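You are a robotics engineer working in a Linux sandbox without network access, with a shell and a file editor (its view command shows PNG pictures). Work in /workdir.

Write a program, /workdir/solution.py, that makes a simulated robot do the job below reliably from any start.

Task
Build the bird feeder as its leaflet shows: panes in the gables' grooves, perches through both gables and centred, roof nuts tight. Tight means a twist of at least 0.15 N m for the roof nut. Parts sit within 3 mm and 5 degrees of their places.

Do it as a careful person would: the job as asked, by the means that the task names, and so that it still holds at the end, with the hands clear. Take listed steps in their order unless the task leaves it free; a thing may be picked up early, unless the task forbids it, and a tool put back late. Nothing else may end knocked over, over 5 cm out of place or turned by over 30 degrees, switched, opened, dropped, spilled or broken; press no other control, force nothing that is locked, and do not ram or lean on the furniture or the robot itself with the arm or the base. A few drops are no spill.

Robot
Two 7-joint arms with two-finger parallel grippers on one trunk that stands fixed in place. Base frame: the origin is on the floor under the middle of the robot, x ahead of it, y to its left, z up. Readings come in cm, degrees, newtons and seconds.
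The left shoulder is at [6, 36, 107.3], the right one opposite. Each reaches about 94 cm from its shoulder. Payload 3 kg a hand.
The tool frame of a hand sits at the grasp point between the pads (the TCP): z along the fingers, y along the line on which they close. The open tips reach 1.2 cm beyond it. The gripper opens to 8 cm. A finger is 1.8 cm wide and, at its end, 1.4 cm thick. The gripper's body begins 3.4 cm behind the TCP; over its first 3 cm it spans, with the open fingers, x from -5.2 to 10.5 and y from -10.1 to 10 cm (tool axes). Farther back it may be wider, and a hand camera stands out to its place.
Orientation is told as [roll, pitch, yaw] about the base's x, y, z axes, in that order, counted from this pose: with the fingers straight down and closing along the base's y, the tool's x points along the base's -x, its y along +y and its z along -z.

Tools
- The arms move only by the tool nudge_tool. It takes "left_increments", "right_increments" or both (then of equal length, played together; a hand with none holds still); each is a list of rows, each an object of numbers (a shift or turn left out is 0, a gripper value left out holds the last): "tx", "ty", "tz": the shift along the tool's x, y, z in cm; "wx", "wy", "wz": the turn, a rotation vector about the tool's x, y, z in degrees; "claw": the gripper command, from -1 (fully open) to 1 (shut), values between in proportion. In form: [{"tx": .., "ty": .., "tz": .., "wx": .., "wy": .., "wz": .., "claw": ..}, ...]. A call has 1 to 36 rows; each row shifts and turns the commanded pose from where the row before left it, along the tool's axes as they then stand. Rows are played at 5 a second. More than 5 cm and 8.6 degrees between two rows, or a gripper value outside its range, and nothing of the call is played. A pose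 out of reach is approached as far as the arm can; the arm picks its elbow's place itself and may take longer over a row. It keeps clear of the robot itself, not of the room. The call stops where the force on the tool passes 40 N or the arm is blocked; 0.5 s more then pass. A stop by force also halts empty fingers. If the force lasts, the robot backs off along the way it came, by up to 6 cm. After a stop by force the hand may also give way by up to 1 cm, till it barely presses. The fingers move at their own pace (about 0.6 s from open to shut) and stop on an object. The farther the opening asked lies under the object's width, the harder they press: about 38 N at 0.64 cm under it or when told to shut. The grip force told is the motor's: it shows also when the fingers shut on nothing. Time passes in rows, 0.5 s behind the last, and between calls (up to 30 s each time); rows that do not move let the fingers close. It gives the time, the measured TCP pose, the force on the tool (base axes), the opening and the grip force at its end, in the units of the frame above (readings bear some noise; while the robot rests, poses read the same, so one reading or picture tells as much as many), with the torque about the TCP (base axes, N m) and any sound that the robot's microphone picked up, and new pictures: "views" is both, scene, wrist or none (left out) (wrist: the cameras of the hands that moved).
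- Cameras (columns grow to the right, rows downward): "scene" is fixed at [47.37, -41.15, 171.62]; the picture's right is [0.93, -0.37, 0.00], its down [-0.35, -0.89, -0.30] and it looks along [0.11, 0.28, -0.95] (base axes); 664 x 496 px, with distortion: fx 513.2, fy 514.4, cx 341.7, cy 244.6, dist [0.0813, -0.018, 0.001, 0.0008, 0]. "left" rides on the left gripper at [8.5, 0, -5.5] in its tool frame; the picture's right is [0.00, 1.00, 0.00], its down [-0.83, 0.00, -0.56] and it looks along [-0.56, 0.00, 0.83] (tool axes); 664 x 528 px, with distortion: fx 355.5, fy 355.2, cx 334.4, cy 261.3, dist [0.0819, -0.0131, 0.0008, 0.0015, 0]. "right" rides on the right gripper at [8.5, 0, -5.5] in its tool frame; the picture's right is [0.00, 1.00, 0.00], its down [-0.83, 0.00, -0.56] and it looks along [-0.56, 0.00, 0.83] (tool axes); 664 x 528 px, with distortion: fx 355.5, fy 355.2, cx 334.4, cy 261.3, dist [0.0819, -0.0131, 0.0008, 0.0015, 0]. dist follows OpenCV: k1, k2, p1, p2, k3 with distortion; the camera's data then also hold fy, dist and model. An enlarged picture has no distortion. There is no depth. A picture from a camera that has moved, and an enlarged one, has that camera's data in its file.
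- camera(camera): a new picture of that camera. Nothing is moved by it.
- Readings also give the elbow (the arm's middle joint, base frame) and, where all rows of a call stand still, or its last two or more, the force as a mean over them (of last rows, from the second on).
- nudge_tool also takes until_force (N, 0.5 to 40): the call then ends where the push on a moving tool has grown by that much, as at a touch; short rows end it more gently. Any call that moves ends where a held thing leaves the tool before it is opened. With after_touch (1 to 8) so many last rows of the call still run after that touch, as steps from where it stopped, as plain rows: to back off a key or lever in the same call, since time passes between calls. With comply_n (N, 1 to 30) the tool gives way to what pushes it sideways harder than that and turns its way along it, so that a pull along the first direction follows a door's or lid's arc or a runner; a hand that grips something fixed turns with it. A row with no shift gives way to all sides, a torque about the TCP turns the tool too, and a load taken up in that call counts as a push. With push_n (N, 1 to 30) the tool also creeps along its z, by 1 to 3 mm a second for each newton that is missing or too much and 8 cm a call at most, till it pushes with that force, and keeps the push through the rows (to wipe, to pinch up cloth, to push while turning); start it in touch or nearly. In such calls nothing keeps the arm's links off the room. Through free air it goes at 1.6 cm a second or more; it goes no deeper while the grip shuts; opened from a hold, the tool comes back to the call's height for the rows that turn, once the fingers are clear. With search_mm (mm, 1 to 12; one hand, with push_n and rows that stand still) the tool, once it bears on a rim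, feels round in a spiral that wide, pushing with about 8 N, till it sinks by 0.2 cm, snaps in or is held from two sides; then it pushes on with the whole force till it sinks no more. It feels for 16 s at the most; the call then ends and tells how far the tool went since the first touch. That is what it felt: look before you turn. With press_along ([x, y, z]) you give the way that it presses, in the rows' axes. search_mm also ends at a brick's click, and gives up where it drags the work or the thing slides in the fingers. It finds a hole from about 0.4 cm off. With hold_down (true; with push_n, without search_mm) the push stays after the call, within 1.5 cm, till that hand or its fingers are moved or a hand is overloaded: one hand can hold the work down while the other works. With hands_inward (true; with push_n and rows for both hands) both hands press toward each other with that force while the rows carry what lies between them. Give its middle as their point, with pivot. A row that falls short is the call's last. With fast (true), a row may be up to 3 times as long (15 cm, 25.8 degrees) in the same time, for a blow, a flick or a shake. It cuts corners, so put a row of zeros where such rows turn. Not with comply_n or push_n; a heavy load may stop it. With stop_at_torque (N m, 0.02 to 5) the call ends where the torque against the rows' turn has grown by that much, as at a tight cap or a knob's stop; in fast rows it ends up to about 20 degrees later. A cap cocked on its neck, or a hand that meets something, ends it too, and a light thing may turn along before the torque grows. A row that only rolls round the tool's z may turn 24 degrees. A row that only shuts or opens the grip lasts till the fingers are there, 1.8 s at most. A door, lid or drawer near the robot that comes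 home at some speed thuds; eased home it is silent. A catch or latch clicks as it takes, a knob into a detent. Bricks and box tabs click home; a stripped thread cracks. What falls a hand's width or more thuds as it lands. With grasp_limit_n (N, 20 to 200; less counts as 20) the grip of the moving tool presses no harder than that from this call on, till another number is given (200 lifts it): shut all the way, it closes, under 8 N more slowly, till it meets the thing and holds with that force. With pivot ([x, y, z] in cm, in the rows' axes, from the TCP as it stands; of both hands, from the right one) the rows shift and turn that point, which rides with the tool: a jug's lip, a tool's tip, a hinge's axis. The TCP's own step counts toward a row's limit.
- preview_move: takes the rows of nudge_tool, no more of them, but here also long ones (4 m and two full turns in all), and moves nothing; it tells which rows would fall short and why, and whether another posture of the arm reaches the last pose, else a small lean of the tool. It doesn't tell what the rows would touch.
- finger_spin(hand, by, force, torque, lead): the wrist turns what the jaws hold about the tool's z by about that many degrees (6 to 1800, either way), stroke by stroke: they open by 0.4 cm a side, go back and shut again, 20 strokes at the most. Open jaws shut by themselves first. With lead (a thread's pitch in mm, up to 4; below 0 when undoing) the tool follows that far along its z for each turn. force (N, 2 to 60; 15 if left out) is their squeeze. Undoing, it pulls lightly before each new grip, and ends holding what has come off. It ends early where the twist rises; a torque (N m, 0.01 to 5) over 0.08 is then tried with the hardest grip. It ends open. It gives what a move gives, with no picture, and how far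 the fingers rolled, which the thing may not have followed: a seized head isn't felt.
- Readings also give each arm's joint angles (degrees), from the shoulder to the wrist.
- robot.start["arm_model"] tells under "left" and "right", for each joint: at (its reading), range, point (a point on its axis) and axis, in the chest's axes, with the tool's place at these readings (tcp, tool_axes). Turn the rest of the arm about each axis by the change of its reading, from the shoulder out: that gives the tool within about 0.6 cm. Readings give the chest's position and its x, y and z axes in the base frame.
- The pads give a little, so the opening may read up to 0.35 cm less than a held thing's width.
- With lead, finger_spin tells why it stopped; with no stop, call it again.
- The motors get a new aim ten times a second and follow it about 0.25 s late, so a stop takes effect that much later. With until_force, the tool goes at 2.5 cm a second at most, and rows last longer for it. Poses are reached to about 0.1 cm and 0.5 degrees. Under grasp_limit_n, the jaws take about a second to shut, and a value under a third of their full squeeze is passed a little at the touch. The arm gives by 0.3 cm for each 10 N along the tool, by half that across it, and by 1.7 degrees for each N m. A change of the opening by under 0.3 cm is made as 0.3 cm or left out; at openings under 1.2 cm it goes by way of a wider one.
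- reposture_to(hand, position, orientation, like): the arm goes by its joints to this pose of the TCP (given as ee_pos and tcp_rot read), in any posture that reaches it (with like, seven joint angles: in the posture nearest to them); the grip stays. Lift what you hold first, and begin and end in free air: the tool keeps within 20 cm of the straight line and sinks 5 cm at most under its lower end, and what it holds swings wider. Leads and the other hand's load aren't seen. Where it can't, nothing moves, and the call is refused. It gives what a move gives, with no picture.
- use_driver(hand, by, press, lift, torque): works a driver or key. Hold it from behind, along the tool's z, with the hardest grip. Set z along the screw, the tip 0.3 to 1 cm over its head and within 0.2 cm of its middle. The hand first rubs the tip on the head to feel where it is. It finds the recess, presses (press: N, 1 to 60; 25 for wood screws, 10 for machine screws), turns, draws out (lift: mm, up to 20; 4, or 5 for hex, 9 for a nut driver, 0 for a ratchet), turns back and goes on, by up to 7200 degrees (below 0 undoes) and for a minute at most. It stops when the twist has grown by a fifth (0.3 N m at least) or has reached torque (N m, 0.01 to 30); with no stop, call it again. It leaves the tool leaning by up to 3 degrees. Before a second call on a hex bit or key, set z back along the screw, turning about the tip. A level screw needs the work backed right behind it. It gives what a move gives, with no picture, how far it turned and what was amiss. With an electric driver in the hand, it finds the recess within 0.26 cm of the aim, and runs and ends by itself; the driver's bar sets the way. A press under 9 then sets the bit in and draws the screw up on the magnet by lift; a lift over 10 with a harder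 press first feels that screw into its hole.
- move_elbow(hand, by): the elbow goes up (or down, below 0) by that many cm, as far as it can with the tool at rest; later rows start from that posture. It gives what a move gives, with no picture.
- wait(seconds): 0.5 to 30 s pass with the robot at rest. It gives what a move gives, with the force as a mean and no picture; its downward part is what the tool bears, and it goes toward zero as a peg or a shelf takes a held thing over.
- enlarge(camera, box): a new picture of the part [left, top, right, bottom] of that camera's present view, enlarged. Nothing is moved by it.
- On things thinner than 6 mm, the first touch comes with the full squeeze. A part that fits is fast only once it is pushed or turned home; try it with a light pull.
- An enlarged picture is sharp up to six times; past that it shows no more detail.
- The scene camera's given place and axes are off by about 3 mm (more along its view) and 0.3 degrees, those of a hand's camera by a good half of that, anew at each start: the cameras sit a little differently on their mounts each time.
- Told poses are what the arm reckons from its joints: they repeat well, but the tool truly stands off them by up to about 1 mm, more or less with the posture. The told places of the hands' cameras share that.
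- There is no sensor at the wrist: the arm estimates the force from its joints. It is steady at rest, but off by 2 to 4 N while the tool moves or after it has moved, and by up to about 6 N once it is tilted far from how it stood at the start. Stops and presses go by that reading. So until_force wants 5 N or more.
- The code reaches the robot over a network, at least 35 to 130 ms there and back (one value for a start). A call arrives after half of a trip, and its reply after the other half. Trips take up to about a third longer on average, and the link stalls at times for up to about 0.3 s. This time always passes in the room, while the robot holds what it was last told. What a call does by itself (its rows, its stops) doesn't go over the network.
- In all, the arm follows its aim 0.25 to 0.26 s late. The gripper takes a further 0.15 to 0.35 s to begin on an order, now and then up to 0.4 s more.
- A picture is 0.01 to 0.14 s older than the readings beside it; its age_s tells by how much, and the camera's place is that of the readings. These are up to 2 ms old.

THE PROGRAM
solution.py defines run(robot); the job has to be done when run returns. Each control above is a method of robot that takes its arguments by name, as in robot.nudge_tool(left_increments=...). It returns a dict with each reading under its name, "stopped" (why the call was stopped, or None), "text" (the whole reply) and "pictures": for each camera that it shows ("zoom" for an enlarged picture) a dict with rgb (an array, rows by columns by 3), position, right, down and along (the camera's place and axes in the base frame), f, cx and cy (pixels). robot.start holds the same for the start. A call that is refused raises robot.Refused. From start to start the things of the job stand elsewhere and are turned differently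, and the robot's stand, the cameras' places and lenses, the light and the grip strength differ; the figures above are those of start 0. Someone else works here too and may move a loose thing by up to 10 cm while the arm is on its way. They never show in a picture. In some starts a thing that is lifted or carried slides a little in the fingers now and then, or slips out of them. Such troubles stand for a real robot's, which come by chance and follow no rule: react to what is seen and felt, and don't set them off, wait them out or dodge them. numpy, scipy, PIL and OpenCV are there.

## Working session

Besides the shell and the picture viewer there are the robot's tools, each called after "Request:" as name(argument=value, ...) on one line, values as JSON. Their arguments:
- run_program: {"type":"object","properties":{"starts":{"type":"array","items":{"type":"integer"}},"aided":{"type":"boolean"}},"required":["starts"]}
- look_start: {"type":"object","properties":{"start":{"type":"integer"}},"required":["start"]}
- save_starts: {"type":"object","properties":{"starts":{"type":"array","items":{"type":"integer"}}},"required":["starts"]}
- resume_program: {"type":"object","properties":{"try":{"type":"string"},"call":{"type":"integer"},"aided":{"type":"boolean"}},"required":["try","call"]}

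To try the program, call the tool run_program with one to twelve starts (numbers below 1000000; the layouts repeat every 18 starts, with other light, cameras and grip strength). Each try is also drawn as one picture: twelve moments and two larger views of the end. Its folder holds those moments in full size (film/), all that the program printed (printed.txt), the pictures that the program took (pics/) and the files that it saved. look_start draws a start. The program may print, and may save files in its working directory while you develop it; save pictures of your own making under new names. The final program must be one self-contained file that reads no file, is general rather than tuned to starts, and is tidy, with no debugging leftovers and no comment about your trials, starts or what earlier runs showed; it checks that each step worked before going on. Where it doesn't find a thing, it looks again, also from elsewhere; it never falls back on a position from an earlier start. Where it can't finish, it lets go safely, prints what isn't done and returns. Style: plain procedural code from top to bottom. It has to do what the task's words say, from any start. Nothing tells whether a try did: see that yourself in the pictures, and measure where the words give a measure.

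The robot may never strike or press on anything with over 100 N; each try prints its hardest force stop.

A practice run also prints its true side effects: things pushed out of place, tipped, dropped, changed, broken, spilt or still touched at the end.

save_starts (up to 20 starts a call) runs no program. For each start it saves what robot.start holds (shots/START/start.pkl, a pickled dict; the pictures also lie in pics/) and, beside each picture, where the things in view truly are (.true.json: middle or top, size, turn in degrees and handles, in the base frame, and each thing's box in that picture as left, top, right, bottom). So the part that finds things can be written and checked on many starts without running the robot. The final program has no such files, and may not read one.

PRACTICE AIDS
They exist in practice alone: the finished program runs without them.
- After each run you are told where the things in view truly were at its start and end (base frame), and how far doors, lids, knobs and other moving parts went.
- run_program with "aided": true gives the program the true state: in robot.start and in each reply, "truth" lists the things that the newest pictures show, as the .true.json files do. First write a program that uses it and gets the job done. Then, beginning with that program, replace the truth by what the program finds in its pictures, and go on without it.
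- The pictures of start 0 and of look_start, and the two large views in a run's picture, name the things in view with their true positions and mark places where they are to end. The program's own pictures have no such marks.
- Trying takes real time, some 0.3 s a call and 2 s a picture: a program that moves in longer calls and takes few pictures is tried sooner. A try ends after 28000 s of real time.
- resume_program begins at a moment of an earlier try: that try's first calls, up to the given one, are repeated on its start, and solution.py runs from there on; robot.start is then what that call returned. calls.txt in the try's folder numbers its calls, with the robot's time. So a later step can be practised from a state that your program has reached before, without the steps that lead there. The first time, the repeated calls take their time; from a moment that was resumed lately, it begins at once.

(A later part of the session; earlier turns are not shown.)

```bash
cd /workdir && cat p/20_vision.py
```

```text
# ---------------------------------------------------------------- fitting shapes to pictures
# A body is a rigid group whose pose is sought: (names, pivot, spread). The spread tells how far it may be
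# off, as shifts along and turns about the pivot's axes.

def pixels(picture, local):
    """Where points that are given in the camera's frame lie in its picture."""
    return local[..., :2] / np.maximum(local[..., 2:], 0.5) * picture['f'] + (picture['cx'], picture['cy'])


def project(picture, edges, to_camera):
    """Pixel, unit normal and place in the camera's frame of each edge sample."""
    local = carry(to_camera, edges[:, :3])
    along = edges[:, 3:6] @ np.swapaxes(to_camera[..., :3, :3], -1, -2)
    across = unit(np.cross(along, local))
    local = local + across * edges[:, 6:]
    return pixels(picture, local), unit(across[..., :2]), local


def inside(picture, spots, border=3):
    height, width = picture['rgb'].shape[:2]
    return np.all((spots > border) & (spots < (width - 1 - border, height - 1 - border)), axis=-1)


def lookup(image, spots):
    rows = np.clip(np.rint(spots[..., 1]), 0, image.shape[0] - 1).astype(int)
    return image[rows, np.clip(np.rint(spots[..., 0]), 0, image.shape[1] - 1).astype(int)]


def behind(points, eye, pose, solids, margin):
    """Which points the convex solids, grown by the margin, hide from the eye."""
    back = inv(pose)
    points, eye = carry(back, points), carry(back, eye[None])
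    hidden = np.zeros(len(points), bool)
    for planes in solids:
        height = points @ planes[:, :3].T + planes[:, 3] - margin
        rise = (eye - points) @ planes[:, :3].T + 1e-9
        cross = -height / rise
        hidden |= np.where(rise < 0, cross, 0).max(axis=1).clip(0) < np.where(rise > 0, cross, 1).min(axis=1).clip(0, 1)
    return hidden


def in_sight(picture, points, poses, name=None):
    """Which points of a thing, or of the table, are in the picture and hidden neither by a thing nor by a hand."""
    eye = picture['pose'][:3, 3]
    local = carry(inv(picture['pose']), points)
    seen = inside(picture, pixels(picture, local)) & (local[:, 2] > 2)
    blinds = [(pose, shape_of(other)['faces'], -0.02 if other == name else 0.02) for other, pose in poses.items()
              if name is None or kind_of(other) != 'pane']
    for blind in blinds + picture['blinds']:
        seen[seen] = ~behind(points[seen], eye, *blind)
    return seen


def visible_edges(picture, name, poses):
    edges = shape_of(name)['edges']
    local = project(picture, edges, inv(picture['pose']) @ poses[name])[2]
    steep = np.abs(np.sum(unit(local) * (edges[:, 3:6] @ (inv(picture['pose']) @ poses[name])[:3, :3].T), axis=1))
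    return edges[in_sight(picture, carry(picture['pose'], local), poses, name) & (steep < 0.97)]


def moved_edges(edges, pose):
    return np.hstack([carry(pose, edges[:, :3]), edges[:, 3:6] @ pose[:3, :3].T, edges[:, 6:]])


def edge_field(picture, blur):
    """The direction of the picture's edges as a doubled angle, weak and strong ones alike."""
    gx, gy = (cv2.Sobel(picture['smooth'], cv2.CV_32F, *order, scale=1 / 8) for order in ((1, 0), (0, 1)))
    field = np.dstack([(gx * gx - gy * gy).sum(axis=2), (2 * gx * gy).sum(axis=2)])
    return cv2.GaussianBlur(field / (np.linalg.norm(field, axis=2, keepdims=True) + 25), (0, 0), max(blur, 0.7))


def agreement(picture, edges, poses, blur):
    """How well the edges lie on the picture's for each of many poses; blur is in cm."""
    edges = edges[::len(edges) // 220 + 1]
    spots, normal, local = project(picture, edges, inv(picture['pose']) @ poses)
    field = lookup(edge_field(picture, blur * picture['f'] / max(np.median(local[0, :, 2]), 5)), spots)
    nx, ny = normal[..., 0], normal[..., 1]
    return np.mean((field[..., 0] * (nx * nx - ny * ny) + field[..., 1] * 2 * nx * ny) * inside(picture, spots), axis=-1)


def rough_offset(pictures, body, poses):
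    """The body's most likely offset, from random trials in a shrinking range."""
    names, pivot, spread = body
    views = [(p, np.vstack([moved_edges(visible_edges(p, n, poses), inv(pivot) @ poses[n]) for n in names]))
             for p in pictures]
    views = [(p, edges) for p, edges in views if len(edges) > 10]
    best = np.zeros((1, 6))
    for width, count in ((1, 900), (0.4, 450), (0.15, 300)) if views else ():
        trials = best[RANDOM.integers(len(best), size=count)] + RANDOM.normal(size=(count, 6)) * spread * width
        trials[:len(best)] = best
        moves = pivot @ frame(trials[:, :3], trials[:, 3:])
        score = sum(agreement(p, edges, moves, 0.03 + 0.2 * width * max(spread[:3])) * len(edges) ** 0.5
                    for p, edges in views)
        best = trials[np.argsort(-score * (1 - 0.005 * np.sum((trials / spread) ** 2, axis=1)))[:5]]
    return best[0]


def nearest_edges(picture, spots, normal, reach):
    """For each spot the offset along its normal to the best edge within reach (pixels), and its strength."""
    steps = np.arange(-reach - 2, reach + 2.01, 0.5)
    profile = 0
    for aside in (-2, 0, 2):
        at = (spots + aside * normal[:, ::-1] * (1, -1))[:, None] + normal[:, None] * steps[:, None]
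        profile = profile + cv2.remap(picture['smooth'], at.astype(np.float32), None, cv2.INTER_CUBIC,
                                      borderMode=cv2.BORDER_REPLICATE) / 3
    slope = np.linalg.norm(profile[:, 2:] - profile[:, :-2], axis=2)
    before, here, after, steps = slope[:, :-2], slope[:, 1:-1], slope[:, 2:], steps[2:-2]
    merit = np.where((here >= before) & (here > after), np.sqrt(here) * np.exp(-1.5 * (steps / reach) ** 2), 0)
    pick = np.arange(len(spots)), merit.argmax(axis=1)
    bend = np.minimum(before[pick] - 2 * here[pick] + after[pick], -1e-6)
    offset = steps[pick[1]] + np.clip(0.25 * (before[pick] - after[pick]) / bend, -0.5, 0.5)
    return offset, np.where(merit[pick] > 0, here[pick], 0)


def match_edges(picture, name, poses, reach):
    """A thing's visible edge samples with the picture's edge that each belongs to and its weight."""
    edges = visible_edges(picture, name, poses)
    if len(edges) < 3:
        return None
    spots, normal, local = project(picture, edges, inv(picture['pose']) @ poses[name])
    scale = picture['f'] / np.median(local[:, 2])
    offset, strength = nearest_edges(picture, spots, normal, max(reach * scale, 2))
    return {'edges': edges, 'spots': spots + normal * offset[:, None], 'normal': normal,
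            'weight': np.clip((strength - 2) / 6, 0, 1), 'hit': (np.abs(offset) < max(0.04 * scale, 0.9)) & (strength > 3.5)}


def fit(pictures, bodies, start=None, reaches=(0.25, 0.18, 0.12, 0.08, 0.08)):
    """Fits the bodies to the pictures; the camera of each station may be off by its picture's sway.

    Gives the poses of all things, the share of each thing's edges that was found, and the cameras' offsets.
    """
    start = dict(WORLD if start is None else start)
    bodies = [(names, pivot, np.array(spread, float)) for names, pivot, spread in bodies]
    sways = {p['station']: p['sway'] for p in pictures}
    slots = {station: len(bodies) + i for i, station in enumerate(sways)}
    spread = np.concatenate([body[2] for body in bodies] + [np.repeat(sway, 3) * (1, 1, 2, 1, 1, 1) for sway in sways.values()])
    offsets = np.zeros((len(spread) // 6, 6))
    offsets[:len(bodies)] = [rough_offset(pictures, body, start) for body in bodies]

    def placed():
        moves, poses = frame(offsets[:, :3], offsets[:, 3:]), dict(start)
        for move, (names, pivot, _) in zip(moves, bodies):
            poses.update({name: pivot @ move @ inv(pivot) @ start[name] for name in names})
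        return poses, [dict(p, pose=p['pose'] @ moves[slots[p['station']]]) for p in pictures], moves

    for reach in reaches:
        poses, views, moves = placed()
        matches = [(v, b, name, match_edges(view, name, poses, reach))
                   for v, view in enumerate(views) for b, body in enumerate(bodies) for name in body[0]]
        matches = [match for match in matches if match[3]]
        for _ in range(3):
            poses, views, moves = placed()
            stiffness, pull = np.diag(spread ** -2), -offsets.ravel() / spread ** 2
            for v, b, name, match in matches:
                to_camera = inv(views[v]['pose'])
                spots, _, local = project(views[v], match['edges'], to_camera @ poses[name])
                miss = np.sum((match['spots'] - spots) * match['normal'], axis=1) * local[:, 2] / views[v]['f']
                way = np.column_stack([match['normal'], -np.sum(match['normal'] * local[:, :2], axis=1) / local[:, 2]])
                axes = to_camera @ bodies[b][1] @ moves[b]
                change = np.zeros((len(miss),) + offsets.shape)
                change[:, b] = np.hstack([way @ axes[:3, :3], np.radians(np.cross(local - axes[:3, 3], way) @ axes[:3, :3])])
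                change[:, slots[views[v]['station']]] = -np.hstack([way, np.radians(np.cross(local, way))])
                change = change.reshape(len(miss), -1)
                weight = match['weight'] / (1 + (miss / (reach / 4)) ** 2) / 0.05 ** 2
                stiffness += change.T @ (change * weight[:, None])
                pull += change.T @ (miss * weight)
            offsets += np.linalg.solve(stiffness, pull).reshape(-1, 6)
    poses, views, moves = placed()
    found = {}
    for name in (name for body in bodies for name in body[0]):
        hits = np.concatenate([[]] + [match['hit'] for _, _, other, match in matches if other == name])
        found[name] = hits.sum() / max(len(hits), 30)
    return poses, found, {station: moves[slot] for station, slot in slots.items()}


# ---------------------------------------------------------------- finding things on the table

CELL = 0.5
GRID = np.stack(np.meshgrid(np.arange(38, 104, CELL), np.arange(-72, 36, CELL), [TABLE], indexing='ij'), -1)[:, :, 0]

# Hue against the table's, as the logarithms of red and of blue over green.
HUES = {'floor': (0.34, -0.53), 'ramp': (0.37, -0.6), 'gable': (0.37, -0.57), 'perch': (0.42, -0.5),
        'roof': (0.8, -0.35), 'bar': (0.14, -0.21), 'nut': (0.28, -0.85), 'fence': (-0.2, -0.07),
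        'pane': (0, -0.2), 'rack': (0.15, -0.32), 'rest': (0.18, -0.32)}


def with_colours(picture):
    """The picture with the hue and the brightness of each pixel against those of the table in that camera."""
    level = np.log(picture['smooth'] + 8)
    colour = np.dstack([level[..., [0, 2]] - level[..., [1]], level.mean(axis=2)])
    if picture['hand'] not in TINT:
        spots = pixels(picture, carry(inv(picture['pose']), GRID.reshape(-1, 3)))
        samples = lookup(colour, spots[inside(picture, spots)])
        blueness = samples[:, 1] - samples[:, 0]
        TINT[picture['hand']] = np.median(samples[blueness > np.percentile(blueness, 95) - 0.1], axis=0)
    colour -= TINT[picture['hand']]
    return dict(picture, hue=colour[..., :2], light=colour[..., 2])


def map_table(pictures):
    """Notes the outline of the table top."""
    bare = np.zeros(GRID.shape[:2], np.uint8)
    for picture in pictures:
        spots = pixels(picture, carry(inv(picture['pose']), GRID))
        bare |= inside(picture, spots) & (np.linalg.norm(lookup(picture['hue'], spots), axis=-1) < 0.1)
    count, labels, stats, _ = cv2.connectedComponentsWithStats(cv2.morphologyEx(bare, cv2.MORPH_OPEN, np.ones((3, 3))))
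    if count < 2 or stats[1:, 4].max() < 1500:
        raise Trouble('the table is not seen')
    top = np.zeros_like(bare)
    cv2.fillConvexPoly(top, cv2.convexHull(cv2.findNonZero(np.uint8(labels == 1 + stats[1:, 4].argmax()))), 1)
    STATE['top'] = top > 0
    STATE['rim'] = cv2.distanceTransform(top, cv2.DIST_L2, 5) * CELL


def map_clutter(pictures):
    """Notes what stands on the table and has no part in the job, and the leaflets that lean behind it."""
    bare, covered = np.zeros((2,) + GRID.shape[:2], bool)
    for picture in pictures:
        seen = in_sight(picture, GRID.reshape(-1, 3), WORLD).reshape(bare.shape)
        plain = np.linalg.norm(lookup(picture['hue'], pixels(picture, carry(inv(picture['pose']), GRID))), axis=-1) < 0.13
        bare |= seen & plain
        covered |= seen & ~plain
    clutter = cv2.morphologyEx(np.uint8(covered & ~bare & (STATE['rim'] > 1)), cv2.MORPH_OPEN, np.ones((6, 6))) > 0
    clutter = [GRID[::2, ::2][clutter[::2, ::2]] + (0, 0, z) for z in (0.5, 3, 5.5, 8.3)]
    back_edge = GRID[np.nonzero(STATE['top'])[0].max(), ::3]
    STATE['clutter'] = np.vstack(clutter + [back_edge + (0.5 + 0.45 * z, 0, z) for z in np.arange(0, 30, 1.5)])


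def colour_map(picture, name):
    """How well each pixel's hue suits the thing; what belongs to known things, or has not changed, counts less."""
    suits = np.exp(-np.sum((np.maximum(picture['hue'], -0.9) - HUES[kind_of(name)]) ** 2, axis=-1) / 0.16 ** 2)
    if name == 'bar':       # grey like the leaflet's paper, but dark
        suits *= picture['light'] < 0.2
    taken = np.zeros(suits.shape, np.uint8)
    for other, pose in WORLD.items():
        corners = shape_of(other)['corners'][:8 if other == 'floor' else None]
        spots = pixels(picture, carry(inv(picture['pose']) @ pose, corners))
        if np.linalg.norm(np.subtract(HUES[kind_of(other)], HUES[kind_of(name)])) < 0.3:
            cv2.fillConvexPoly(taken, cv2.convexHull(np.rint(spots).astype(np.int32)), 1)
    changed = picture.get('changed', 0)
    suits = np.maximum(suits * np.where(taken, 0.25, 1), changed * (0.3 + 0.7 * suits))
    for corners in picture['fingers']:
        cv2.fillConvexPoly(suits, cv2.convexHull(np.rint(pixels(picture, corners)).astype(np.int32)), 0)
    return np.pad(suits[1:-1, 1:-1], 1).astype(np.float32)


def likely_poses(group, pictures):
    """The best few poses for a group, each with the share of it that has the right hue there.

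    The group maps names to poses in a frame that lies on the table top.
    """
    above = {'pose': raised(DOWN, 200), 'f': 1, 'cx': 9, 'cy': 9, 'rgb': np.zeros((19, 19)), 'blinds': []}
    edges = np.vstack([moved_edges(visible_edges(above, name, group), pose) for name, pose in group.items()])
    marks = {}
    for name, pose in group.items():
        cloud = carry(pose, shape_of(name)['cloud'])
        cloud = cloud[in_sight(above, cloud, group, name) & (cloud[:, 2] < (8 if len(group) == 1 else 16))]
        if len(cloud) > 5:
            middle = pose[:3, 3] if kind_of(name) == 'perch' else cloud.mean(axis=0)
            marks[name] = (0.85 * cloud + 0.15 * middle)[RANDOM.permutation(len(cloud))[:max(36 // len(group), 6)]]
    every = np.vstack(list(marks.values()))
    stride = 1 if np.ptp(every[:, :2], axis=0).min() < 6 else 2
    cells = GRID[::stride, ::stride][STATE['rim'][::stride, ::stride] > 0.9]
    turns = frame(turn=np.outer(np.arange(0, 360, np.clip(25 * stride / np.abs(every[:, :2]).max(), 4, 30)), (0, 0, 1)))
    found = []
    for picture in pictures:
        to_camera, suits = inv(picture['pose']), {name: colour_map(picture, name) for name in marks}
        wide = cv2.dilate(np.max(list(suits.values()), axis=0), np.ones((int(picture['f'] / 25) | 1,) * 2))
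        near = cells[lookup(wide, pixels(picture, carry(to_camera, cells + (0, 0, every[:, 2].mean())))) > 0.3]
        if not len(near):
            continue
        centres = carry(to_camera, near)[:, None]
        colour = np.array([sum(lookup(suits[name], pixels(picture, centres + carry(turn, some) @ to_camera[:3, :3].T)).sum(axis=1)
                               for name, some in marks.items()) for turn in turns]) / len(every)
        best = np.unravel_index(np.argsort(-colour, axis=None)[:4000], colour.shape)
        poses = frame(near[best[1]]) @ turns[best[0]]
        found += zip(agreement(picture, edges, poses, 0.2 * stride) * (0.2 + colour[best]), colour[best], poses)
    found.sort(key=lambda entry: -entry[0])
    chosen = []
    for score, colour, pose in found[:2000]:
        if len(chosen) < 4 and score > 0.5 * found[0][0] and all(apart(pose, other)[0] > 1.2 for _, other in chosen):
            chosen.append((colour, pose))
    return chosen



def changes(picture, before):
    """How much each pixel differs from an earlier picture that was taken from the same place."""
    square = np.array([(x, y, TABLE) for x in (55, 85) for y in (-40, 10)])
    warp = cv2.getPerspectiveTransform(*(np.float32(pixels(p, carry(inv(p['pose']), square))) for p in (before, picture)))
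    old, new = (np.dstack([p['hue'], 0.4 * p['light']]).astype(np.float32) for p in (before, picture))
    old = cv2.warpPerspective(old, warp, old.shape[1::-1], borderMode=cv2.BORDER_REPLICATE)
    difference = cv2.morphologyEx(np.linalg.norm(new - old, axis=2), cv2.MORPH_OPEN, np.ones((4, 4)))
    return np.clip(difference / 0.1 - 0.5, 0, 1)


def changed_places(name, pictures):
    """Points over the table where something like the part has newly appeared."""
    points = np.vstack([GRID[::2, ::2][STATE['top'][::2, ::2]] + (0, 0, z) for z in (0.5, 2, 4, 7)])
    blur, votes = 1 + 1.5 * np.median(np.ptp(shape_of(name)['corners'], axis=0)), np.zeros(len(points))
    for picture in pictures:
        spots = pixels(picture, carry(inv(picture['pose']), points))
        votes += lookup(cv2.GaussianBlur(colour_map(picture, name) * picture.get('changed', 0), (0, 0), blur), spots)
    return points[votes > max(0.5 * votes.max(), 0.15)]


def any_way_up(name, places, count=6000):
    """Random poses of a part with its middle at one of the places."""
    turns = Rotation.random(count, RANDOM).as_rotvec(degrees=True)
    return frame(places[RANDOM.integers(len(places), size=count)], turns) @ frame(-shape_of(name)['middle'])


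def improved(name, pictures, poses):
    """The best few poses of a part that come of improving the better of many guesses in ever smaller steps."""
    shape = shape_of(name)
    centre, size = frame(shape['middle']), np.ptp(shape['corners'], axis=0).max()
    marks = 0.85 * shape['cloud'][RANDOM.integers(len(shape['cloud']), size=40)] + 0.15 * shape['middle']
    edges, maps = shape['edges'][::len(shape['edges']) // 90 + 1], [colour_map(picture, name) for picture in pictures]

    def merit(poses, blur):
        poses[:, 2, 3] -= np.minimum(lowest(name, poses), 0)
        total = 0
        for picture, suits in zip(pictures, maps):
            local = carry(inv(picture['pose']) @ poses, marks)
            spots = pixels(picture, local)
            spread = (spots - spots.mean(axis=1, keepdims=True)) * local[..., 2:].mean(axis=1, keepdims=True) / picture['f']
            area = np.abs(np.linalg.det(np.swapaxes(spread, 1, 2) @ spread)) ** 0.2
            total += area * (0.15 + lookup(suits, spots).mean(axis=1)) * (0.05 + agreement(picture, edges, poses, blur))
        return total

    score = merit(poses, 0.05 * size)
    for keep, width in ((100, 1), (70, 0.7), (50, 0.5), (35, 0.35), (25, 0.25), (16, 0.15), (12, 0.1), (8, 0.05)):
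        steps = RANDOM.normal(size=(keep, 3000 // keep, 6)) * width * RANDOM.uniform(0.3, 1, (keep, 3000 // keep, 1))
        steps[:, 0] = 0
        steps = frame(steps.reshape(-1, 6)[:, :3] * (0.3 + size / 10), steps.reshape(-1, 6)[:, 3:] * 22)
        trials = np.repeat(poses[np.argsort(-score)[:keep]], 3000 // keep, axis=0) @ centre @ steps @ inv(centre)
        scores = merit(trials, 0.04 + 0.04 * size * width).reshape(keep, -1)
        poses, score = trials.reshape(keep, -1, 4, 4)[np.arange(keep), scores.argmax(axis=1)], scores.max(axis=1)
    return list(poses[np.argsort(-score)[:3]])


def best_fit(name, pictures, guesses):
    """Fits a part from each guess; gives the pose that suits the pictures best, and the share of its edges found."""
    maps, results = [colour_map(picture, name) for picture in pictures], []
    for guess in guesses:
        poses, found, sways = fit(pictures, [([name], middle_of(name, guess), (0.2, 0.2, 0.2, 2, 2, 2))], {**WORLD, name: guess})
        hits, colours = [[]], [[0]]
        for picture, suits in zip(pictures, maps):
            view, cloud = dict(picture, pose=picture['pose'] @ sways[picture['station']]), carry(poses[name], shape_of(name)['cloud'])
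            match = match_edges(view, name, poses, 0.08)
            hits.append(match['hit'] * (1 + match['weight']) - 1 if match else [])
            colours.append(lookup(suits, pixels(view, carry(inv(view['pose']), cloud[in_sight(view, cloud, poses, name)]))))
        colour = np.concatenate(colours).mean()
        results.append((np.concatenate(hits).sum() * (0.3 + colour), found[name] * (colour > 0.2), poses[name]))
    _, share, pose = max(results, key=lambda result: result[0])
    return pose, share
```

```bash
cd /workdir && cat p/30_motion.py
```

```text
# ---------------------------------------------------------------- moving

def reading(hand, what):
    return STATE['reading'][f'{hand}_{what}']


def tool(hand):
    pose = frame(reading(hand, 'ee_pos'))
    pose[:3, :3] = Rotation.from_euler('xyz', reading(hand, 'tcp_rot'), degrees=True).as_matrix()
    return pose @ DOWN


def call(control, **arguments):
    reply = getattr(STATE['robot'], control)(**arguments)
    STATE['reading'].update(reply)
    for hand, (name, grip) in HELD.items():
        WORLD[name] = tool(hand) @ grip
    return reply


def shoulder(hand):
    return np.array([6, 36 * SIDE[hand], 0]) + STATE['reading']['chest position']


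def posture(hand, poses):
    """With the elbow up: the wrist's distance from the shoulder, its bearing, and the last joint's angle."""
    fingers = poses[..., :3, 2]
    flange = poses[..., :3, 3] - 21.04 * fingers - shoulder(hand)
    forearm = unit(flange)
    for _ in range(4):
        out = unit(forearm - fingers * np.sum(forearm * fingers, axis=-1, keepdims=True))
        wrist = flange - 8.8 * out
        stretch = np.linalg.norm(wrist, axis=-1)
        bend = np.arccos(np.clip((stretch ** 2 + 39.28 ** 2 - 32.66 ** 2) / (2 * 39.28 * stretch), -1, 1))
        slope = np.arcsin(wrist[..., 2] / stretch) - bend - np.radians(12.1)
        forearm = unit(wrist * (1, 1, 0)) * np.cos(slope)[..., None] + np.multiply.outer(np.sin(slope), (0, 0, 1))
    twist = np.degrees(np.arctan2(-np.sum(out * poses[..., :3, 1], axis=-1), -np.sum(out * poses[..., :3, 0], axis=-1)))
    return stretch, np.degrees(np.arctan2(wrist[..., 1], wrist[..., 0])), wrap(SIDE[hand] * twist + 45) - 45


def strain(hand, poses):
    """Zero where the arm reaches a pose with ease, growing toward its limits, infinite beyond them."""
    stretch, _, twist = posture(hand, poses)
    twist = np.abs(twist + 45)
    cost = np.maximum(stretch - 68.5, 0) ** 2 + np.maximum(twist - 145, 0) / 4
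    return np.where((stretch < 71.3) & (stretch > 24) & (twist < 161), cost, np.inf)


def nearest_hand(poses):
    return min(HANDS, key=lambda hand: min(np.max(strain(hand, poses)), 99) + abs(poses[0][1, 3] - 36 * SIDE[hand]) / 40)


def within_reach(hand, pose):
    """The pose, drawn in toward the shoulder as far as the arm needs it."""
    excess = max(posture(hand, pose)[0] - 71.3, 0)
    return shifted(pose, 1.1 * excess * unit((shoulder(hand) - pose[:3, 3]) * (1, 1, 0)))


def lean_and_yaw(pose):
    axis = np.cross((0, 0, -1), pose[:3, 2])
    lean = unit(axis) * np.degrees(np.arctan2(np.linalg.norm(axis), -pose[2, 2]))
    return lean, yaw_of(frame(turn=-lean) @ pose @ DOWN)


def way(hand, start, goal, step=4.5):
    """Poses on a straight line that set off and arrive gently; the wrist turns the way it has room for."""
    (lean, yaw), (goal_lean, goal_yaw) = lean_and_yaw(start), lean_and_yaw(goal)
    turn = wrap(goal_yaw - yaw)
    if abs(turn) > 15:
        _, bearing, twist = posture(hand, np.array([start, goal]))
        expected = SIDE[hand] * (twist[1] - reading(hand, 'joint angles')[6]) + bearing[1] - bearing[0]
        turn = expected + wrap(turn - expected)
    angle = np.hypot(turn, np.linalg.norm(goal_lean - lean))
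    count = int(1.3 * max(apart(start, goal)[0] / step, angle / 8)) + 2
    speed = np.minimum(np.minimum(np.arange(count), np.arange(count)[::-1]) + 0.5, count / 4.5)
    part = (np.cumsum(speed) / speed.sum())[:, None]
    return list(frame(start[:3, 3] + part * (goal[:3, 3] - start[:3, 3]), lean + part * (goal_lean - lean))
                @ frame(turn=(yaw + part * turn) * (0, 0, 1)) @ DOWN)


def play(hand, poses, opening=None, **options):
    """Takes the hand through the poses; tells whether it was stopped on the way."""
    rows = []
    for before, after in zip([tool(hand)] + poses, poses):
        step = inv(before) @ after
        values = map(float, np.concatenate([step[:3, 3], rotation_of(step)]))
        rows.append(dict(zip(('tx', 'ty', 'tz', 'wx', 'wy', 'wz'), values)))
    if opening is not None and hand not in HELD:
        rows[0]['claw'] = 1 - opening / 4
    return any(call('nudge_tool', **{f'{hand}_increments': rows[first:first + 36]}, **options)['stopped']
               for first in range(0, len(rows), 36))


def glide(hand, goal, step=2.0, **options):
    return play(hand, way(hand, tool(hand), goal, step) + [goal], **options)


def set_opening(hand, opening):
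    call('nudge_tool', **{f'{hand}_increments': [{'claw': 1 - opening / 4}]})


def settle(hand, goal, back=(0, 0, 0.4), tolerance=0.045):
    """Brings the hand exactly to a pose close by; a step back and in again overcomes the joints' friction."""
    for _ in range(3):
        distance, angle = apart(tool(hand), goal)
        if distance < tolerance and angle < 0.25:
            return
        aside = shifted(goal, back) @ frame(turn=(0, 0, 1.5 * (angle >= 0.25)))
        play(hand, way(hand, tool(hand), aside, 1) + [goal] * 3)


def obstacles(leave_out=(), poses=None):
    poses = WORLD if poses is None else poses
    return np.vstack([STATE['clutter']] + [carry(pose, shape_of(name)['cloud'])
                                           for name, pose in poses.items() if name not in leave_out])


def clearance(pose, opening, points, approach=(0, 0, 12)):
    """The least room between the hand and the points while it comes in to a pose from the given offset."""
    room, points, back = 3.0, carry(inv(pose), points), np.array(approach) @ pose[:3, :3]
    for part in (0, 0.1, 0.3, 0.5, 0.75, 1):
        local = points - part * back
        local = local[np.all((local > (-8, -13, -26)) & (local < (14, 13, 4)), axis=1)]
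        for box in hand_boxes(opening):
            room = np.maximum(box[::2] - local, local - box[1::2]).max(axis=1).min(initial=room)
            if room < 0.1:
                return room
    return room


def over_table(poses, opening):
    """For many poses, whether the hand stays over the table top; its fingertips may just touch it."""
    heights = carry(poses, np.vstack([block(*box) for box in hand_boxes(opening)]))[..., 2] - TABLE
    return (heights[..., :16].min(axis=-1) > -0.1) & (heights[..., 16:].min(axis=-1) > 0.25)


def height_needed(hand, poses):
    """The height of the TCP from which the hand and its load pass over everything along the poses."""
    name, grip = HELD.get(hand, (None, None))
    points = obstacles(feeder() if name == 'floor' else [name])
    heights = np.full(GRID.shape[:2], TABLE, np.float32)
    cells = np.clip(np.rint((points[:, :2] - GRID[0, 0, :2]) / CELL).astype(int), 0, np.array(heights.shape) - 1)
    np.maximum.at(heights, tuple(cells.T), points[:, 2])
    heights = cv2.dilate(heights, cv2.getStructuringElement(cv2.MORPH_ELLIPSE, (7, 7)))
    body = HAND_POINTS if name is None else np.vstack([HAND_POINTS, carry(grip, shape_of(name)['cloud'])])
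    body = carry(np.array(poses), body)
    below = lookup(heights, ((body[..., :2] - GRID[0, 0, :2]) / CELL)[..., ::-1])
    return np.max(below - body[..., 2] + np.array(poses)[:, 2:3, 3]) + 1.5


def travel(hand, goal, opening=None, exactly=True):
    """Up, over everything and down to the goal."""
    start, step = tool(hand), 3.0 if hand in HELD else 4.5
    height = height_needed(hand, [start] + way(hand, start, goal, 2))
    corners = [start] + [within_reach(hand, raised(pose, max(height - pose[2, 3], 0))) for pose in (start, goal)] + [goal]
    poses = []
    for a, b in zip(corners, corners[1:]):
        if max(apart(a, b)) > 0.01:
            poses += way(hand, a, b, step)
    poses = [within_reach(hand, pose) for pose in poses] + [goal] * 2
    if play(hand, poses, opening):
        raise Trouble(f'the {hand} hand was stopped on its way')
    distance, angle = apart(tool(hand), goal)
    if exactly and (distance > 0.6 or angle > 2.5):
        raise Trouble(f'the {hand} hand did not get to its goal')


def raise_elbow(hand):
    """Brings an elbow that has wandered back over its arm; the hand has to be high in free air."""
    if abs(reading(hand, 'joint angles')[2]) > 30:
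        with contextlib.suppress(STATE['robot'].Refused):
            call('reposture_to', hand=hand, position=reading(hand, 'ee_pos'), orientation=reading(hand, 'tcp_rot'),
                 like=[0, 10, 0, 100, 0, 65, 0])


def park(hand):
    home = frame((44, 36 if hand == 'left' else -56, 106), (0, 0, -30 * SIDE[hand])) @ DOWN
    if apart(tool(hand), home)[0] > 3:
        travel(hand, home, opening=8, exactly=False)


# ---------------------------------------------------------------- looking

def camera_pose(hand):
    at_mount = frame(CAMERA_AT, (0, -CAMERA_TILT, 0)) @ frame(turn=(0, 0, 90))
    return tool(hand) @ at_mount


def snapshot(hand, points=None, sway=(0.1, 0.12)):
    """A picture of the hand's camera without distortion, enlarged to what shows the points."""
    lens = STATE['robot'].start['pictures'][hand]
    size = np.array(lens['rgb'].shape[1::-1])
    corner, span = np.zeros(2), size
    if points is not None:
        spots = np.clip(pixels(lens, carry(inv(camera_pose(hand)), points)), 0, size)
        span = size * np.clip(np.max((np.ptp(spots, axis=0) * 1.08 + 24) / size), 1 / 4, 1)
        corner = np.clip((spots.min(axis=0) + spots.max(axis=0) - span) / 2, 0, size - span)
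    picture = dict(call('enlarge', camera=hand, box=[int(v) for v in (*corner, *(corner + span))])['pictures']['zoom'])
    pose = camera_pose(hand)
    pose[:3, :3] = Rotation.from_matrix(np.column_stack([picture['right'], picture['down'], picture['along']])).as_matrix()
    pose = pose @ MOUNT.get(hand, np.eye(4))
    boxes = {h: [block(*box) for box in hand_boxes(reading(h, 'finger_gap'))[:5 if h == hand else None]] for h in HANDS}
    return dict(picture, pose=pose, hand=hand, station=(hand, STATE['reading']['t']), sway=sway if hand in MOUNT else (0.15, 0.2),
                smooth=cv2.GaussianBlur(picture['rgb'].astype(np.float32), (0, 0), 0.9),
                blinds=[(tool(h), [faces(box) for box in boxes[h]], 0.06) for h in HANDS],
                fingers=[carry(inv(pose) @ tool(hand), box) for box in boxes[hand][:4]])


def corners_of(names):
    return np.vstack([carry(WORLD[name], shape_of(name)['corners']) for name in names])


def viewpoint(target, bearing, elevation, distance):
    """The tool's pose from which its camera, at that bearing and elevation from the target, looks at it."""
    pose = frame(target, (0, 0, bearing + 180)) @ frame(turn=(0, elevation - 90, 0)) @ frame((0, 0, distance))
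    return pose @ frame(turn=(0, CAMERA_TILT, 0)) @ DOWN @ frame(-CAMERA_AT)
```

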